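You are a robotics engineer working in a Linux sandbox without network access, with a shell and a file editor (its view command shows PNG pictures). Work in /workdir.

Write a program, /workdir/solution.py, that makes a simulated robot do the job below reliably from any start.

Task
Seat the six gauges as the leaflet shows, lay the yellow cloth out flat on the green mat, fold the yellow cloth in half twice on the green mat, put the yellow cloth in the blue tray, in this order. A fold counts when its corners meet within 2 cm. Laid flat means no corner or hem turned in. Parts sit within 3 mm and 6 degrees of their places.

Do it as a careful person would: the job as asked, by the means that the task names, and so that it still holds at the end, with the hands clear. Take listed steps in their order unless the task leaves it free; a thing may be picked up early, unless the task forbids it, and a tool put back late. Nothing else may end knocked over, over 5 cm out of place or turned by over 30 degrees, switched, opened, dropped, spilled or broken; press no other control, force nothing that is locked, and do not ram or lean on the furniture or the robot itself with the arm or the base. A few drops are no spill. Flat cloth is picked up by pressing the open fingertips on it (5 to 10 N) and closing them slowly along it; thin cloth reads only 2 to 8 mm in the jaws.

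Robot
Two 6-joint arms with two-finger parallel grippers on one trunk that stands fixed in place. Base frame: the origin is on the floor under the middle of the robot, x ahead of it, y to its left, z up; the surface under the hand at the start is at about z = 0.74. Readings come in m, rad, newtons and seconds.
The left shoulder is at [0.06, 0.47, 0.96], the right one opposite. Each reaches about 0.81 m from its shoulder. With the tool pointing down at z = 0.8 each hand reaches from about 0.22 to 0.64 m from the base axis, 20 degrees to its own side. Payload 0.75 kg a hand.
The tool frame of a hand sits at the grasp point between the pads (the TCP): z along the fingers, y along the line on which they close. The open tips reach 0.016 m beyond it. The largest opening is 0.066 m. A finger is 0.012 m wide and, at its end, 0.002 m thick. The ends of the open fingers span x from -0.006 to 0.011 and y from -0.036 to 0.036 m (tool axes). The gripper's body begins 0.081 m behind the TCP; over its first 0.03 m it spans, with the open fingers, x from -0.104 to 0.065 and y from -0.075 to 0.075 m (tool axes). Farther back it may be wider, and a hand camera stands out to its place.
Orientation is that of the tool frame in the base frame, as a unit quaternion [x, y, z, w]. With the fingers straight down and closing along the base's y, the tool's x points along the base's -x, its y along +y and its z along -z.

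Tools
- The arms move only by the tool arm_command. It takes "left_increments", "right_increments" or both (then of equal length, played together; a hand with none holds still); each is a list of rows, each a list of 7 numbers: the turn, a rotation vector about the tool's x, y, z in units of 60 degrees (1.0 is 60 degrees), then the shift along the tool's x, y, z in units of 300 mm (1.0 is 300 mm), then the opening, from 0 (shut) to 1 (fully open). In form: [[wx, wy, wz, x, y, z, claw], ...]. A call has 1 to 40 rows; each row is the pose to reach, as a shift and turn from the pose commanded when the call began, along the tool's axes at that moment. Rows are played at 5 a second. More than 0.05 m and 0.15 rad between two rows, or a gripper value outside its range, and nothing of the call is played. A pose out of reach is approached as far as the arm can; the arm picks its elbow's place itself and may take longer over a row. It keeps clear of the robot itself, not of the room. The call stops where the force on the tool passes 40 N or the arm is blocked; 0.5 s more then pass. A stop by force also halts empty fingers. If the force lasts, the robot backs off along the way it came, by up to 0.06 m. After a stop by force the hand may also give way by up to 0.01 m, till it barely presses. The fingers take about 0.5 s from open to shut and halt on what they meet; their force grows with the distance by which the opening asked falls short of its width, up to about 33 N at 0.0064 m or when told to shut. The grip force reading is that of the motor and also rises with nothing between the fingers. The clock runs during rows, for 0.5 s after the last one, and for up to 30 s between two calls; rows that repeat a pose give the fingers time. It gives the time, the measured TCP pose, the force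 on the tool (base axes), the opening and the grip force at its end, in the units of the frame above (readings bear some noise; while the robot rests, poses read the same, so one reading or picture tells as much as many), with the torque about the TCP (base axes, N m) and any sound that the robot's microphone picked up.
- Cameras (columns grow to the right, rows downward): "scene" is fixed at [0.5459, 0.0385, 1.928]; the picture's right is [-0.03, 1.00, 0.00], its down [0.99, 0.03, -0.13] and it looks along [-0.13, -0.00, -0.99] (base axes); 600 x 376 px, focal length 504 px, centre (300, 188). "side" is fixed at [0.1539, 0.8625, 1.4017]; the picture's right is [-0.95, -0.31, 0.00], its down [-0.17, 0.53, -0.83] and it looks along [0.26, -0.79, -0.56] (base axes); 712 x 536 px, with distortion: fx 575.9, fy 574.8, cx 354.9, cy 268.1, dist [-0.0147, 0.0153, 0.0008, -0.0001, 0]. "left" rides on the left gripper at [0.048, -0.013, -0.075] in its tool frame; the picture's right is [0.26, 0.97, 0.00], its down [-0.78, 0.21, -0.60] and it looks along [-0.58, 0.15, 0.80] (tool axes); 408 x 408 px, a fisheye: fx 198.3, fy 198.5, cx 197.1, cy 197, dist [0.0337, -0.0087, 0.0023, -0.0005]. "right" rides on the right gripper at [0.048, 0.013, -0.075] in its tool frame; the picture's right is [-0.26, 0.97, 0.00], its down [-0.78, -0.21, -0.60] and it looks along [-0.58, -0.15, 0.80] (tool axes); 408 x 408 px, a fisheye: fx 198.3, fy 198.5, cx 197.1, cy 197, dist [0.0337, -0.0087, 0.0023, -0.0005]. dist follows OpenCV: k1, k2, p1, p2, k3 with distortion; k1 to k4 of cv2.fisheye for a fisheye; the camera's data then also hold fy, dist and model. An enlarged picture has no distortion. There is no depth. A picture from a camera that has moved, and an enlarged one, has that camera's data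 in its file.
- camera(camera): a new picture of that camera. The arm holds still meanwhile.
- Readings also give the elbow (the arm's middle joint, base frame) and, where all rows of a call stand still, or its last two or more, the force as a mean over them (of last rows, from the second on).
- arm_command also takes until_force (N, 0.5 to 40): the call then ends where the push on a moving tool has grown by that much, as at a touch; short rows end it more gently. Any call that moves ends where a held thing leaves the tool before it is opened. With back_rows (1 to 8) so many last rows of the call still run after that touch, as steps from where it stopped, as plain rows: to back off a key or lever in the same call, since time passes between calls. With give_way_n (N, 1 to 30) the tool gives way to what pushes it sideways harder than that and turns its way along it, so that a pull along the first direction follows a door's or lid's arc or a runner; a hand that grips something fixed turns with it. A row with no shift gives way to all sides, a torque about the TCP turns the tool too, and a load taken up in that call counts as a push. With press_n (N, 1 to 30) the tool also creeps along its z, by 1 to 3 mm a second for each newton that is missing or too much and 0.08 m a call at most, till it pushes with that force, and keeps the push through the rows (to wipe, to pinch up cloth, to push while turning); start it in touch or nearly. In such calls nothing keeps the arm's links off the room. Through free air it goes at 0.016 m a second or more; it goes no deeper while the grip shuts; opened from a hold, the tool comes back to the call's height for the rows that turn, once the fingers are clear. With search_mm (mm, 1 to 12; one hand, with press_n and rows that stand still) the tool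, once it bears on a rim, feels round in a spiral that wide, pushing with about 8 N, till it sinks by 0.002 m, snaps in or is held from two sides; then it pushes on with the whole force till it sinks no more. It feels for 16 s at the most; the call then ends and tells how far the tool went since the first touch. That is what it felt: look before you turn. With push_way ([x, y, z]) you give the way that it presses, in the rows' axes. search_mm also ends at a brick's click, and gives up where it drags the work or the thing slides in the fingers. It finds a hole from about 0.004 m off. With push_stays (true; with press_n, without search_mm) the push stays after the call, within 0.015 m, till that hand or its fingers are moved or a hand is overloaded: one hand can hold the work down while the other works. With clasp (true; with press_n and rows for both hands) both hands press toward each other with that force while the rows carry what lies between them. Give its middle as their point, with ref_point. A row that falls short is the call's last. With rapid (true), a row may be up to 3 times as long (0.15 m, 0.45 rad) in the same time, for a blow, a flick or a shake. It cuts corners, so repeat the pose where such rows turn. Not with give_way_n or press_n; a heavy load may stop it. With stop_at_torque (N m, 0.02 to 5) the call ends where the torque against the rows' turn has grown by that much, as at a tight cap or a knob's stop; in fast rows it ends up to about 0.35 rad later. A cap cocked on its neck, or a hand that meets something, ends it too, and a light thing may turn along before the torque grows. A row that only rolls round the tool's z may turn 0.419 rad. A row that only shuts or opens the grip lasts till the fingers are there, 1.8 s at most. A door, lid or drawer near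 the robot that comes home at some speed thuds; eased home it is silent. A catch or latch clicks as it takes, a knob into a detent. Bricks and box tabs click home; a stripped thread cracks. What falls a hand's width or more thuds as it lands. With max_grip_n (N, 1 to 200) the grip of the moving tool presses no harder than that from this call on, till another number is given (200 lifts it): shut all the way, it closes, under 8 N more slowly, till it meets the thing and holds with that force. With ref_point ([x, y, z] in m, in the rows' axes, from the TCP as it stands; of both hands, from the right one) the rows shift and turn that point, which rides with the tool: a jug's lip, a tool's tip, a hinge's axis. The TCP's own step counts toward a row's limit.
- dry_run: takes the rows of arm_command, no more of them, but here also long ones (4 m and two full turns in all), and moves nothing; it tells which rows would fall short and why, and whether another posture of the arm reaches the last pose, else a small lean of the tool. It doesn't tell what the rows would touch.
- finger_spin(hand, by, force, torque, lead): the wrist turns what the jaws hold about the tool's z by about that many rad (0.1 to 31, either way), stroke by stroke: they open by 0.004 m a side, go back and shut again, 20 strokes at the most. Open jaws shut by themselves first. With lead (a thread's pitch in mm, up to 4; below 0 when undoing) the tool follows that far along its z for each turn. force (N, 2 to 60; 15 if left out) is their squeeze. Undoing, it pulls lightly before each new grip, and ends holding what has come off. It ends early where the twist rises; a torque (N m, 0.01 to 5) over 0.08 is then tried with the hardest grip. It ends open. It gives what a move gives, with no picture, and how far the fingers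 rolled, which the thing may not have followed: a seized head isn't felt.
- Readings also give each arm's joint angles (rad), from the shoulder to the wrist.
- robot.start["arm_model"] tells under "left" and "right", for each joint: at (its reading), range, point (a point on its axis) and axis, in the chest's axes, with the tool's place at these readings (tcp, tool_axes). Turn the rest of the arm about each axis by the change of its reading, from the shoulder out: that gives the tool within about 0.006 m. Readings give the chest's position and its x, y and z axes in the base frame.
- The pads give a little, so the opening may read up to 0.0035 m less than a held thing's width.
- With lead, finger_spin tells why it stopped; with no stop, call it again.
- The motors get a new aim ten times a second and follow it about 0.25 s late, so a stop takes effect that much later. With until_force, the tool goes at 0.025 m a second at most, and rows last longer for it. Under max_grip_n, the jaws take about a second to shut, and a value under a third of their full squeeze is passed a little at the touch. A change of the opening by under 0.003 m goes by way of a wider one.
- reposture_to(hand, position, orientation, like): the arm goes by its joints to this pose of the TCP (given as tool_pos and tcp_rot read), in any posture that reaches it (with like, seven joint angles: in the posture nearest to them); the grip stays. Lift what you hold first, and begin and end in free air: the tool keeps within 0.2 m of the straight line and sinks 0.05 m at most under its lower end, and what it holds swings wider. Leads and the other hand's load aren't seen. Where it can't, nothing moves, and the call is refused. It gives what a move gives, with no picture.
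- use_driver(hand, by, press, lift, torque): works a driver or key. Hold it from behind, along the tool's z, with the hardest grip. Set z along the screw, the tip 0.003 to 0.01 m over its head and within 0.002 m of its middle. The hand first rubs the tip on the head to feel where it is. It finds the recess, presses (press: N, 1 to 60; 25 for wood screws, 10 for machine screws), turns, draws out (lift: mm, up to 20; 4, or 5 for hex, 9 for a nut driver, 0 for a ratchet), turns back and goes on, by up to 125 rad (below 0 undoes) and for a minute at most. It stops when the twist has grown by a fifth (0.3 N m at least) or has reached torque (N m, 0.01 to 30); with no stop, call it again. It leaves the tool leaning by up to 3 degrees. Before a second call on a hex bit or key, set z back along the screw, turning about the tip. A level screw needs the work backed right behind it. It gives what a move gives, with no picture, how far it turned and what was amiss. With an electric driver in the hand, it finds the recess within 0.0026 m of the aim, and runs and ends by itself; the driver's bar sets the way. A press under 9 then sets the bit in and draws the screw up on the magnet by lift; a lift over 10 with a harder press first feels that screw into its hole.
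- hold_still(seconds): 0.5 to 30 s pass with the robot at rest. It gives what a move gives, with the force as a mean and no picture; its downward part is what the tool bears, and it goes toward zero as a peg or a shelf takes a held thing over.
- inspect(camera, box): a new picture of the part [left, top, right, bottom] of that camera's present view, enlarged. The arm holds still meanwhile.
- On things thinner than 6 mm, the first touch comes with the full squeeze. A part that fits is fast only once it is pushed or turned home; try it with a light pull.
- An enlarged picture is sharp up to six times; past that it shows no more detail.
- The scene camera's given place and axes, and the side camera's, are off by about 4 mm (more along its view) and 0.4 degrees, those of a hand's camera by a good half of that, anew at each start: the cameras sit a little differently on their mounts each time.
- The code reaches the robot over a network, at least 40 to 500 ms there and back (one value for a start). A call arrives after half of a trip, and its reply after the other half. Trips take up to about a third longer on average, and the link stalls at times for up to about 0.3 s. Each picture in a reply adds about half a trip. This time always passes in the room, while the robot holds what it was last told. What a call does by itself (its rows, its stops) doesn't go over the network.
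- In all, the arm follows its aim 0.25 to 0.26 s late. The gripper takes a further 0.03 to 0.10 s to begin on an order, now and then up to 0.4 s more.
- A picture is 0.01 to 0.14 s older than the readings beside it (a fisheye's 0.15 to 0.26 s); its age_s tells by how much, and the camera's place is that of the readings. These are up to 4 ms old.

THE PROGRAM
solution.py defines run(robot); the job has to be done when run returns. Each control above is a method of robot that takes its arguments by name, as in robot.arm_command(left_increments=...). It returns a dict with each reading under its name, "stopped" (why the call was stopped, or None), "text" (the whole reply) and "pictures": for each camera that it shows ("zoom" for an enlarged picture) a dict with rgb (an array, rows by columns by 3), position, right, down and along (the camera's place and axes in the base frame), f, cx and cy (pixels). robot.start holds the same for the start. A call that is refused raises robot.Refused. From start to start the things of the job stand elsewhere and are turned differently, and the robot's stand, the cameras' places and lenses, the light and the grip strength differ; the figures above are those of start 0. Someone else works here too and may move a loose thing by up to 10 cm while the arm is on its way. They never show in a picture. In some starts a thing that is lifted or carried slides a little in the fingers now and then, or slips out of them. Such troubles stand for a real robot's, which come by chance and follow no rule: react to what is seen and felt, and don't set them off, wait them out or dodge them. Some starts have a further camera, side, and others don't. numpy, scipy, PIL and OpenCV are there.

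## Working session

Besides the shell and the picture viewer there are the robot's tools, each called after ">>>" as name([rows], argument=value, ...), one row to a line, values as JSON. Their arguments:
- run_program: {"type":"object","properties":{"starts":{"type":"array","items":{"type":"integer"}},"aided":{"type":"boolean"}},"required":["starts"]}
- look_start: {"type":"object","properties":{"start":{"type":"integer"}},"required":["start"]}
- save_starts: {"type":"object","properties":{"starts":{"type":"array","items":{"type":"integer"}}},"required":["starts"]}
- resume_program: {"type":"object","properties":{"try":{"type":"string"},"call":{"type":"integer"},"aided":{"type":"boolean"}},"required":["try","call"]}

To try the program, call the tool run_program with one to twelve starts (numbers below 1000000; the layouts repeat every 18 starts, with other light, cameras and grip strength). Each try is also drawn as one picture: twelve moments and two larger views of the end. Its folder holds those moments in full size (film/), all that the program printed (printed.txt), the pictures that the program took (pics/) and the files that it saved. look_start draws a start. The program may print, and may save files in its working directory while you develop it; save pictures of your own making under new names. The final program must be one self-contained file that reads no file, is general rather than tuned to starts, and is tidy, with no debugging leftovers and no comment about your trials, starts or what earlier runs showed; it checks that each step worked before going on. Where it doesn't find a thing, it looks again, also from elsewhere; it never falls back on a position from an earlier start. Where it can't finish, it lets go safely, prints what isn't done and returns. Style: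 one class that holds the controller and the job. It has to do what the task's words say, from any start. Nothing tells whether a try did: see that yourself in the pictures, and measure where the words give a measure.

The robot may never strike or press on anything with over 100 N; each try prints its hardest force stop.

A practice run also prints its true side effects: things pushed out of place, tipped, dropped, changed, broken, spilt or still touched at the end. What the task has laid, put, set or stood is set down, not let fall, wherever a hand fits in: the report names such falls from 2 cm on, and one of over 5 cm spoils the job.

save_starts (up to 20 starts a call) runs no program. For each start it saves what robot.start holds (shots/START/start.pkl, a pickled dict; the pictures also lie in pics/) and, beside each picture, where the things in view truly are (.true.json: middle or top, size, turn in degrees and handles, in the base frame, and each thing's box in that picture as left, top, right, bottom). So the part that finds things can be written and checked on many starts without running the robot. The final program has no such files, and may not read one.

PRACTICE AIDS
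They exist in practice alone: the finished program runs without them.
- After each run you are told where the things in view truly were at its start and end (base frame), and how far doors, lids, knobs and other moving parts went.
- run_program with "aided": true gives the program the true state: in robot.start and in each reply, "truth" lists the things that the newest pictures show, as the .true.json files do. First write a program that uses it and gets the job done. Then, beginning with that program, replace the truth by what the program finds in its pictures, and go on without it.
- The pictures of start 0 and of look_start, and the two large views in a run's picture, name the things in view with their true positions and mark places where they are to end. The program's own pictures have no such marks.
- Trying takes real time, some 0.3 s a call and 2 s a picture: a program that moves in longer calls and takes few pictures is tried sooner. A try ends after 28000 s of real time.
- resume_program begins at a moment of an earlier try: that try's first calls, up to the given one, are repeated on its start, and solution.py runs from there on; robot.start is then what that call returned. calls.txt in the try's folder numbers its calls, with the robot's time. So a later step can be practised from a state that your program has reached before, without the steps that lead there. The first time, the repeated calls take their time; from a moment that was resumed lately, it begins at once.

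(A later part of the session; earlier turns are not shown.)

View /workdir/tmp/sheet.png

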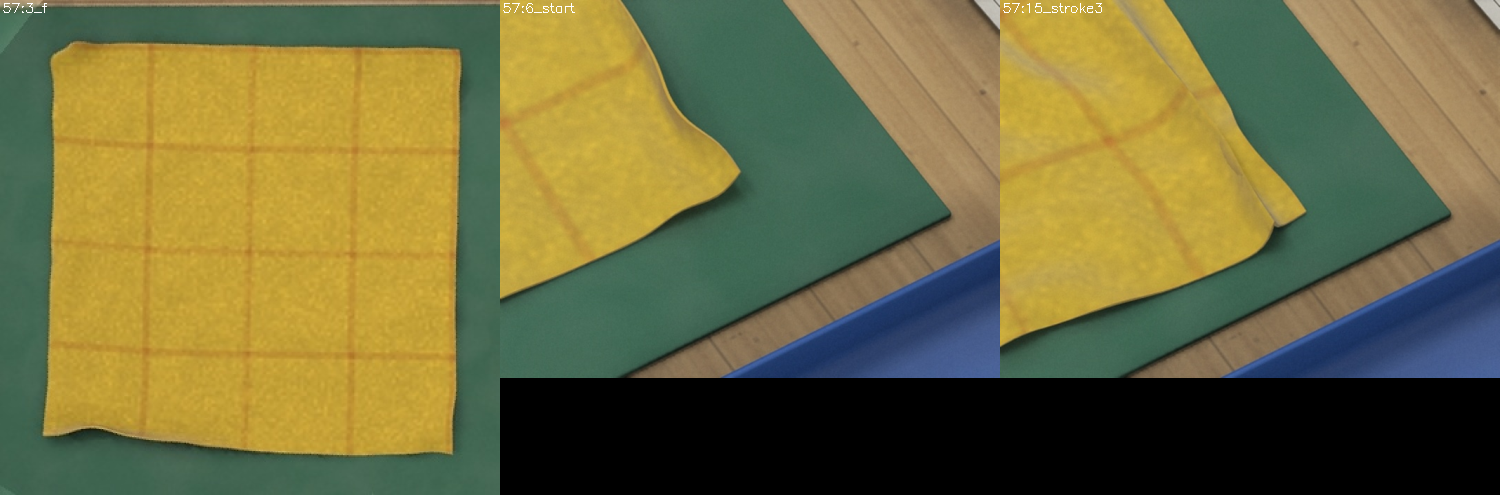

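```bash
cd /workdir; ls; wc src/*; cat src/p6_fold.py
```

```text
__pycache__
bs.sh
build.py
cl.py
col.py
cs.sh
cv.py
cy.sh
dev.py
exp
fit.py
fit2.py
fit3.py
fitc.py
gl.sh
go.sh
gs.py
kin.py
last.sh
lg.sh
lib.py
loc.py
loc2.py
mv.sh
pick.py
pics
ps.sh
runs
sheet.py
shots
sl.sh
solution.py
src
start0
tmp
va.sh
zs.py
    79    474   4726 src/dbg.py
     8     50    413 src/init.txt
   103    341   2830 src/p0_head.py
   245   1565  14398 src/p1_arm.py
   334   2091  19290 src/p2_see.py
    50    341   2771 src/p3_room.py
   449   3126  27489 src/p4_gauges.py
   500   3347  29043 src/p5_cloth.py
   242   1856  15796 src/p6_fold.py
    72    360   3405 src/p7_job.py
  2082  13551 120161 total
#BEGIN CONSTANTS
HEM_STEP = 0.012
HEM_DEPTH = 0.005
CREASE_DEPTH = 0.016
CREASING_GRIP = 20
SPAN_SLACK = 0.0
FAR_PITCH = 8
SPRING_BACK = 0.004
STRIPE_STEP = 0.0745
STRIPE_BIAS = 0.0025
QUARTER_PLACES = {"left": (0.014, -0.005, -12), "right": (0.041, -0.11, 35)}
STRADDLE_WIDTH = 0.046
LONG_REACH = 0.576
FIRST_DRAPE = ((0.17, 0.15, 10), (0.15, 0.118, 15), (0.08, 0.088, 20), (0.035, 0.045, 25), (0, 0.013, 30))
SECOND_DRAPE = ((0.185, 0.15, 20), (0.163, 0.118, 20), (0.09, 0.088, 15), (0.04, 0.045, 15), (0, 0.015, 15))
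TRAY_CURVE = ((-0.2, 0.018), (-0.165, 0.043), (0.05, 0.042), (0.09, 0.008))
#END CONSTANTS
    # ---------------------------------------------------------------- folding the cloth and putting it away

    def stripe_near(self, view, point, across, reach=0.018, span=0.025):
        """How far from a point, in the direction across, one of the cloth's red stripes runs, or None."""
        slides, runs = np.arange(-0.04, 0.0401, MAP_STEP), np.arange(-span, span, MAP_STEP)
        points = point[:2] + slides[:, None, None] * across + runs[:, None] * [-across[1], across[0]]
        cells = np.moveaxis((points - view["origin"]) / MAP_STEP, -1, 0)
        inside = ndimage.map_coordinates(cv2.erode(view["mask"].astype(np.uint8), disc(3)), cells, order=0) > 0
        red = ndimage.map_coordinates(self.tints(view["image"])[0], cells, order=1)
        sums, counts = (red * inside).sum(1), inside.sum(1) + 1e-6
        fine, coarse = (ndimage.gaussian_filter1d(sums, sigma) / ndimage.gaussian_filter1d(counts, sigma) for sigma in (1.5, 7))
        peaks = (fine - coarse) * (np.abs(slides) < reach) * (counts > 8)
        self.log("stripe", slides[peaks.argmax()], peaks.max())  #dbg
        return slides[peaks.argmax()] if peaks.max() > 0.012 else None

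    @staticmethod
    def edge_near(view, point, outward):
        """Where the cloth's outline truly runs at about this point of one of its sides."""
        outs, runs = np.arange(-0.03, 0.0301, MAP_STEP), np.arange(-0.022, 0.0221, MAP_STEP)
        points = point[:2] + outs[:, None, None] * outward + runs[:, None] * [-outward[1], outward[0]]
        inside = ndimage.map_coordinates(view["mask"].astype(np.uint8), np.moveaxis((points - view["origin"]) / MAP_STEP, -1, 0), order=0) > 0
        ends = [outs[column].max() for column in inside.T if column.any()]
        return point[:2] + outward * (np.median(ends) if ends else 0)

    def find_stripe_bias(self, cloth):
        """Notes how far ahead and to the left of the flat cloth's middle its stripes cross."""
        corners = self.corners_of(cloth, 0)
        middle, ahead = corners.mean(0), unit(corners[2:].sum(0) - corners[:2].sum(0))
        axes = np.array([ahead, [-ahead[1], ahead[0]]])
        slides = [[self.stripe_near(cloth, middle + part * STRIPE_STEP * across, across, 0.015, 0.12) or 0 for part in (-1, 1)] for across in axes]
        self.stripe_bias = np.clip(1.5 * np.mean(slides, 1), -STRIPE_BIAS, STRIPE_BIAS)
        self.log("BIAS", np.array(slides) * 1e3, self.stripe_bias * 1e3)  #dbg

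    def middle_of_side(self, cloth, first, last):
        """Where the middle stripe meets the side between two corners in anticlockwise order, and the side's outward direction."""
        along = unit(last - first)
        outward = np.array([along[1], -along[0]])
        point = self.edge_near(cloth, (first + last) / 2, outward)
        return point + along * (self.stripe_near(cloth, point - 0.025 * outward, along) or 0), outward

    def hover_on_stripe(self, poses, bias):
        """Brings both hands over the cloth's half line, each set on it by the stripe that its own camera shows, less a bias."""
        for hand, picture in self.hover_over(poses).items():
            place, axes = poses[hand]["to"], poses[hand]["axes"]
            point, across = at(place + axes @ [TIP_CORNER, 0, TIP_LENGTH], MAT_Z + 0.003), unit(axes[:2, 1])
            view = self.glance(hand, picture, point)
            shift = across * (self.stripe_near(view, point, across, 0.012) or 0) - bias
            self.log("recentre", hand, shift * 1e3)  #dbg
            poses[hand]["to"] = place + at(shift, 0)

    def plan_drape(self, poses, crease, curve, facing=0, righting=0, slack=0.0):
        """Routes that lift the cloth by two pinches, so that it hangs double, turn it to a facing, and draw it in until
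        its crease is at a place. Hands that lean to one side are righted by so many degrees on the way."""
        hold = self.hold_of(poses)

        def step(middle, height, turned, most_tilt):
            def plan(choice):
                gap, tilt, splay = choice
                axes = {hand: turn([0, -np.radians(tilt), 0]) @ turn([-np.radians(splay * SIDE[hand] + righting * turned), 0, 0])
                        @ turn(-UP * np.radians(hold.yaw)) @ poses[hand]["axes"] for hand in HANDS}
                path = [(middle, MAT_Z + height, hold.yaw + turned * (facing - hold.yaw))]
                return self.abreast(hold._replace(span=0.99 * hold.span - slack, axes=axes), path, gap)

            return self.first_feasible(plan, itertools.product((0.044, 0.036, 0.028), np.arange(most_tilt, -1, -5), range(0, 19, 2)))

        start = crease + curve[0][0] * way(facing)
        steps = [step(hold.middle + part * (start - hold.middle), 0.155, turned, curve[0][2] * turned)
                 for part, turned in ((0.1, 0.08), (0.4, 0.35), (0.75, 0.7))]
        steps += [step(crease + back * way(facing), height, 1, tilt) for back, height, tilt in curve]
        return {hand: [step[hand][0] for step in steps] for hand in HANDS}

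    def far_hand(self):
        """The hand on whose side the strip is laid, so that it can reach across it."""
        return HANDS[int(self.mat[1] < 0)]

    def crease_place(self, y, play):
        """Where a crease is laid: near the mat's near edge, and as near to y as this much play on the mat allows."""
        return np.array([max(self.mat[0] - 0.172, 0.33), np.clip(y, self.mat[1] - play, self.mat[1] + play)])

    def drape(self, routes):
        self.check_hold(*HANDS)
        self.trace_corners("pinched")  #dbg
        self.move(pace=0.02, rest=4, **{hand: route[:4] for hand, route in routes.items()})
        self.check_hold(*HANDS)
        self.trace_corners("hanging")  #dbg
        self.move(pace=0.02, **{hand: route[4:] for hand, route in routes.items()})
        self.let_go(*HANDS)

    def fold_once(self, cloth):
        """Folds the flat cloth along its half line, into a strip whose crease faces the robot."""
        corners, poses = self.corners_of(cloth, 0), {}
        across = unit(corners[0] + corners[3] - corners[1] - corners[2])
        for hand, side in zip(HANDS, ([3, 0], [1, 2])):
            point, outward = self.middle_of_side(cloth, *corners[side])
            poses[hand] = self.plan_pinch(hand, point - 0.014 * outward, heading(across) - 90, heading(-outward))[1]
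        if not all(poses.values()):
            raise Trouble("the cloth's half line is out of reach")
        routes = self.plan_drape(poses, self.crease_place(0.08 * SIDE[self.far_hand()], 0.038), FIRST_DRAPE)
        self.find_stripe_bias(cloth)
        self.hover_on_stripe(poses, self.stripe_bias[0] * way(heading(across) - 90))
        self.touch_down(poses)
        self.gather(HANDS, CREASING_GRIP)
        self.drape(routes)

    def layer_offsets(self, cloth):
        """How far the strip's upper layer falls short of the lower one at its left and right end, and how far
        to the left it lies. The stripes on the upper layer tell."""
        corners = self.corners_of(cloth, 0)
        along = unit(corners[0] - corners[1])
        outward, parts, shorts = np.array([along[1], -along[0]]), np.array([0.125, 0.375, 0.625, 0.875]), []
        for part in parts:
            crease, hem = (self.edge_near(cloth, left + part * (right - left), sign * outward)
                           for left, right, sign in ((*corners[:2], -1), (*corners[:1:-1], 1)))
            slide = self.stripe_near(cloth, hem - (STRIPE_STEP - self.stripe_bias[0] + 0.015) * outward, -outward, 0.025)
            if slide is None:
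                raise Trouble("the folded cloth does not show its stripes")
            overhang = max(0, 2 * (hem - crease) @ outward - CLOTH_SIDE - 0.002) if slide < -0.011 else 0
            shorts.append(slide + 0.015 - overhang)
        middle = corners[2:].mean(0) + 0.04 * unit(corners[:2].sum(0) - corners[2:].sum(0)) + self.stripe_bias[1] * along
        aside = self.stripe_near(cloth, middle, along, 0.025, 0.02) or 0
        self.log("OFFSETS", np.array(shorts) * 1e3, np.polyval(np.polyfit(parts, shorts, 1), [0, 1]) * 1e3, 2.6 * aside * 1e3)  #dbg
        return np.polyval(np.polyfit(parts, shorts, 1), [0, 1]), 2.6 * aside

    def slide_layer(self, cloth, shorts, aside):
        """Drags the strip's upper layer with pressing fingertips until it covers the lower one."""
        corners, poses, shifts = self.corners_of(cloth, 0), {}, {}
        yaw = heading(corners[0] - corners[1]) - 90
        for hand, part in zip(HANDS, (0.2, 0.8)):
            excess = np.interp(part, [0, 1], shorts) - 0.002
            excess += SPRING_BACK * np.sign(excess)
            point = corners[0] + part * (corners[1] - corners[0]) + (0.1 if excess > 0 else 0.06) * way(yaw)
            poses[hand] = self.plan_pinch(hand, point, yaw + 90, yaw)[1]
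            shifts[hand] = excess * way(yaw) - aside * way(yaw + 90)
        if not all(poses.values()):
            raise Trouble("the folded cloth is out of reach")
        self.hover_over(poses)
        self.touch_down(poses, 4)
        self.press(4, **{hand: [{"by": at(shift, 0)}, {"rows": 2}] for hand, shift in shifts.items()})
        self.lift_off(*HANDS)

    def plan_edge_pinch(self, hand, point, yaw, least_pitch):
        """A pinch that closes square to a heading and leans along it, with the fingertips' lower corners at a point."""
        for pitch, aside in itertools.product(range(least_pitch, 48, 2), (0, 3)):
            axes = tool_axes(yaw - aside * SIDE[hand], pitch)
            place = at(point, MAT_Z) - axes @ [TIP_CORNER, 0, TIP_LENGTH]
            if self.stretch(hand, place, axes)[0] < LONG_REACH:
                return {"to": place, "axes": axes, "claw": PINCH_OPENING / MAX_OPENING}
        raise Trouble("the middle of the folded cloth is out of reach")

    def plan_second_fold(self, cloth, short):
        """Pinches at the middles of the strip's long sides, and routes to fold it by them. The far fingertips stand on the
        lower hem, the near ones on the upper layer, which falls short of that hem by so much."""
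        corners, far = self.corners_of(cloth, 0), self.far_hand()
        (crease, inward), (hem, outward) = self.middle_of_side(cloth, *corners[:2]), self.middle_of_side(cloth, *corners[2:])
        yaw = heading(outward - inward)
        poses = {hand: self.plan_edge_pinch(hand, hem - (HEM_DEPTH + max(0, -short)) * outward, yaw, FAR_PITCH) if hand == far else
                 self.plan_edge_pinch(hand, crease - CREASE_DEPTH * inward, yaw, 44) for hand in HANDS}
        self.log("GAP", self.hand_gap([(pose["to"], pose["axes"]) for pose in poses.values()]), *[round(np.degrees(np.arccos(-pose["axes"][2, 2]))) for pose in poses.values()])  #dbg
        ahead, y, facing = QUARTER_PLACES[far]
        return poses, self.plan_drape(poses, self.crease_place(y, 0.1) + [ahead, 0], SECOND_DRAPE, facing, 10 * SIDE[far], short + SPAN_SLACK), yaw

    def fold_again(self, cloth, short):
        """Folds the strip across its middle. The near hand draws the upper layer back until the far one has the lower hem."""
        poses, routes, yaw = self.plan_second_fold(cloth, short)
        far, near = sorted(HANDS, key=lambda hand: hand != self.far_hand())
        self.hover_on_stripe(poses, self.stripe_bias[1] * way(yaw + 90))
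        self.touch_down({near: poses[near]}, 5)
        self.press(5, **{near: [{"by": at(min(0, short - HEM_STEP) * way(yaw), 0)}, {"rows": 2}]})
        self.trace_corners("drawn"); self.trace_tips("drw", [far])  #dbg
        self.touch_down({far: poses[far]})
        self.gather([far], 10)
        self.press(6.5, **{near: [{"by": at(max(0, HEM_STEP - short) * way(yaw), 0)}, {"rows": 2}]})
        self.gather([near], 10)
        self.drape(routes)

    def quarter_corners(self, cloth):
        """The twice folded cloth's tip, where its four own corners meet, and the corner after it clockwise, nearer the tray;
        each with its outward direction."""
        far = self.far_hand()
        corners = self.corners_of(cloth, QUARTER_PLACES[far][2])
        return [(corners[index], unit(corners[index] - corners[index - 2])) for index in ((3, 2) if far == "left" else (2, 1))]

    def pat(self, hand, corner, outward):
        """Presses a corner that stands up flat with the shut fingertips."""
        point = at(corner - 0.016 * outward, MAT_Z + 0.004)
        pose = dict(self.within_reach(hand, point, tool_axes(self.bearing(hand, point)), LONG_REACH), claw=0.0)
        self.hover_over({hand: pose})
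        self.touch_down({hand: pose}, 8)
        self.lift_off(hand, by=0.06)

    def plan_straddle(self, cloth, tip, outward):
        """A pinch by the right hand that takes all layers at a corner: a finger stands on the mat at each side of it."""
        for aside, pitch in itertools.product(sorted(range(-24, 25, 4), key=abs), sorted(range(-36, 37, 3), key=abs)):
            frame = np.array([-way(heading(outward) + aside), way(heading(outward) + aside + 90)])
            depths, sides = frame @ (cloth["outline"] - tip).T
            depth = next(depth for depth in depths.min() + np.arange(0.04, 0, -0.001) if np.ptp(sides[depths < depth]) < STRADDLE_WIDTH)
            point = tip + [depth - 0.002, (sides[depths < depth].min() + sides[depths < depth].max()) / 2] @ frame
            pose = self.tips_to(at(point, MAT_Z), tool_axes(heading(outward) + aside, pitch), claw=1.0)
            if self.stretch("right", pose["to"], pose["axes"])[0] < LONG_REACH:
                self.log("STRADDLE", aside, pitch, round((depth - depths.min()) * 1e3))  #dbg
                return pose
        raise Trouble("the folded cloth's corners are out of reach")

    def put_away(self, cloth):
        """Takes all layers at a closed corner, and slides the folded cloth over the rim into the tray.
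        It is kept low and flat, for if it hung, its creases would roll."""
        (corner, outward), (middle, yaw) = self.quarter_corners(cloth)[1], self.tray
        pose = self.plan_straddle(cloth, corner, outward)
        start, entry = corner - 0.02 * outward, middle + TRAY_CURVE[0][0] * way(yaw - 45)
        path = [(start + part * (entry - start), TRAY_CURVE[0][1], part) for part in (0.35, 0.7)]
        path += [(middle + far * way(yaw - 45), height, 1) for far, height in TRAY_CURVE]
        swing = UP * np.radians(wrap(yaw - 45 - heading(outward)))
        route = [self.first_feasible(lambda give: self.within_reach("right", at(point + give * way(yaw + 135), MAT_Z + height + give / 3),
                                                                    turn(swing * turned) @ pose["axes"], LONG_REACH), np.arange(0, 0.031, 0.003))
                 for point, height, turned in path]
        self.log("LEANS", np.degrees(swing[2]), heading(pose["axes"][:, 1]) - 90, [round(np.degrees(np.arccos(-p["axes"][2, 2]))) for p in route])  #dbg
        self.hover_over({"right": pose})
        self.touch_down({"right": pose})
        self.gather(["right"], FIRM_GRIP)
        self.trace_corners("clamped")  #dbg
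        self.move(pace=0.012, right=route[:3])
        self.check_hold("right")
        self.trace_corners("dragged")  #dbg
        self.move(pace=0.012, right=route[3:])
        self.let_go("right")
```

```bash
cd /workdir; cat src/p7_job.py; cat src/init.txt; cat exp/e60.py; cat exp/e59.py; cat va.sh bs.sh last.sh go.sh
```

```text
#BEGIN CONSTANTS
MOST_CLOTH_MOVES = 60
#END CONSTANTS
    # ---------------------------------------------------------------- the job

    def is_strip(self, cloth):
        """Whether the cloth lies on the mat as a strip of half its size, with its long sides across the robot's view."""
        corners, sides, short = self.measure(cloth, 0)
        self.log("STRIP?", cloth["area"] / 0.09, sides * 1e3, short * 1e3)  #dbg
        return (0.45 < cloth["area"] / CLOTH_SIDE ** 2 < 0.58 and np.abs(sides[::2] - CLOTH_SIDE).max() < 0.025
                and np.abs(sides[1::2] - 0.155).max() < 0.025 and short.max() < 0.025
                and abs(wrap(heading(corners[0] - corners[1]) - 90)) < 20)

    def is_quarter(self, cloth):
        """Whether the cloth lies folded to a square of a quarter of its size."""
        corners, sides, short = self.measure(cloth, QUARTER_PLACES[self.far_hand()][2])
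        self.log("QUARTER?", cloth["area"] / 0.09, sides * 1e3, short * 1e3)  #dbg
        return 0.22 < cloth["area"] / CLOTH_SIDE ** 2 < 0.29 and np.abs(sides - 0.15).max() < 0.025 and short.max() < 0.025

    def in_tray(self, cloth):
        middle, yaw = self.tray
        return np.abs((cloth["outline"] - middle) @ np.array([way(yaw), way(yaw + 90)]).T).max() < TRAY_SIDE / 2 - 0.003

    def work_on_strip(self, cloth):
        """Evens the strip's layers, or folds it again once they are even."""
        self.touch_ups += 1
        shorts, aside = self.layer_offsets(cloth)
        misfit = max(np.abs(shorts - 0.002).max() / 0.006, abs(aside) / 0.007)
        if misfit < 0.8 + 0.2 * self.touch_ups:
            self.fold_again(cloth, shorts.mean())
            self.folds, self.touch_ups = 2, 0
        else:
            self.slide_layer(cloth, shorts, aside)

    def work_on_cloth(self, cloth):
        """Makes the next move with the cloth as it lies now; a fold that has come out badly is undone.
        Returns whether the cloth is done."""
        if self.folds == 2 and self.is_quarter(cloth):
            if self.in_tray(cloth):
                return True
            self.touch_ups += 1
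            if self.touch_ups == 1:
                self.pat(self.far_hand(), *self.quarter_corners(cloth)[0])
                return False
            if self.touch_ups < 5:
                self.put_away(cloth)
                return False
        if self.folds == 1 and self.touch_ups < 6 and self.is_strip(cloth):
            self.work_on_strip(cloth)
            return False
        self.folds = self.touch_ups = 0
        if self.lies_flat(cloth):
            self.fold_once(cloth)
            self.folds, self.shares = 1, []
        else:
            self.open_further(cloth)
        return False

    def do_cloth(self):
        """Lays the cloth flat, folds it twice and puts it into the tray, with a look before each move."""
        for _ in range(MOST_CLOTH_MOVES):
            try:
                cloth = self.look_at_cloth()
                self.trace_cloth(f"n{self.robot._n}f{self.folds}", cloth)  #dbg
                if self.work_on_cloth(cloth):
                    return
            except Trouble as trouble:
                print("Trying again:", trouble)
                self.log("TROUBLE", trouble)  #dbg
                with contextlib.suppress(Trouble):
                    self.recover_cloth()
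        raise Trouble("the yellow cloth is not folded and in the tray")
        self.scene_pose = self.mat = self.mat_yaw = self.mat_mask = self.map = self.tiles = None
        self.stand = self.overhead = self.outlines = self.held = None
        self.places, self.seated = {}, []
        self.tray = self.around = None
        self.tried, self.shares = [], []
        self.drawn_in = self.slipped = False
        self.folds = self.touch_ups = 0
        self.stripe_bias = np.zeros(2)
import time
class Dev(Job):
    cap=1900
    def true_gap(self):
        k=np.array(self.truth("yellow cloth")["own_corners"]); return length(k[:,None]-k).max()
    def look_at_cloth(self):
        if time.time()-self._t>self.cap and self.folds==0: self.log('OUT OF TIME'); raise TimeoutError
        self.pics=self.folds>0
        return Job.look_at_cloth(self)
    def is_quarter(self,cloth):
        ok=Job.is_quarter(self,cloth); self.log('TRUEGAP',self.touch_ups,ok,self.in_tray(cloth),round(self.true_gap()*1e3))
        self.trace_side('qs',at(cloth['middle'],0.75),0.12)
        return ok
    def fold_once(self,cloth):
        self.pics=True; self.log('FOLD1'); Job.fold_once(self,cloth)
def run(robot):
    j=Dev(Spy(robot)); j.log('go'); j.survey(); j.calibrate()
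    try: j.seat_gauges()
    except Trouble as e: j.log('GAUGES FAILED',e); j.look_at_gauges()
    j.log('GAUGES DONE',len(j.seated)); j.save_state('seated')
    try: j.do_cloth(); j.log('ALL DONE')
    except (TimeoutError,Trouble) as e: j.log('FAILED',e)
def variant():
    import json,os
    V=json.load(open('/workdir/tmp/variant.json'))
    for i,v in enumerate(V):
        try: os.mkdir('/workdir/tmp/lock/%d'%i); break
        except OSError: pass
    globals().update({k:x for k,x in v.items() if k.isupper()}); return v
def run(robot):
    v=variant()
    j=adopt(robot,'/workdir/runs/'+v['state']); j.pics=True; j.log('VARIANT',v); j.shares=[]; j.touch_ups=0; j.folds=v['stage']
    for _ in range(v.get('moves',6)):
        c=j.look_at_cloth(); j.trace_cloth(f"n{j.robot._n}f{j.folds}",c); corners(j,'now')
        if j.folds==2 and not v.get('tray'): j.trace_side('qs',at(c['middle'],0.75),0.12); break
        if j.folds==0: j.fold_once(c); j.folds=1
        elif j.work_on_cloth(c): break
#!/bin/bash
rm -rf /workdir/tmp/lock; mkdir /workdir/tmp/lock; echo "$1" > /workdir/tmp/variant.json
#!/bin/bash
# batch summary: bs.sh RUNNUMBER
for d in runs/$1_*; do echo "== $d $(tail -2 $d/printed.txt | grep -i error | cut -c1-200)"; grep -E "GAUGES|TROUBLE|FOLD1|TRUEGAP|ALL DONE|FAILED|OUT OF" $d/log.txt | sed -E 's/\[c([0-9]+) t[0-9]+ w([0-9]+)\]/\1\/\2/' | cut -c1-90 | tr '\n' ';'; echo; echo "  areas: $(grep ' CLOTH ' $d/log.txt | sed -E 's/.*f([0-9]) area ([0-9.]{1,4}).*/\2/' | tr '\n' ' ')"; done
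#!/bin/bash
# summary of the newest run + sheet
d=$(ls -d runs/* | tail -1); date +%T; echo $d; tail -3 $d/printed.txt | cut -c1-300
grep -v " mv \|dump\|STATE\|tray \[\|locate" $d/log.txt | cut -c1-220
python3 zs.py $(basename $d) ${1:-5} ${2:-300}
#!/bin/bash
cd /workdir; cat exp/common.py exp/$1.py > tmp/e.py; python3 build.py tmp/e.py; python3 -m py_compile solution.py
```

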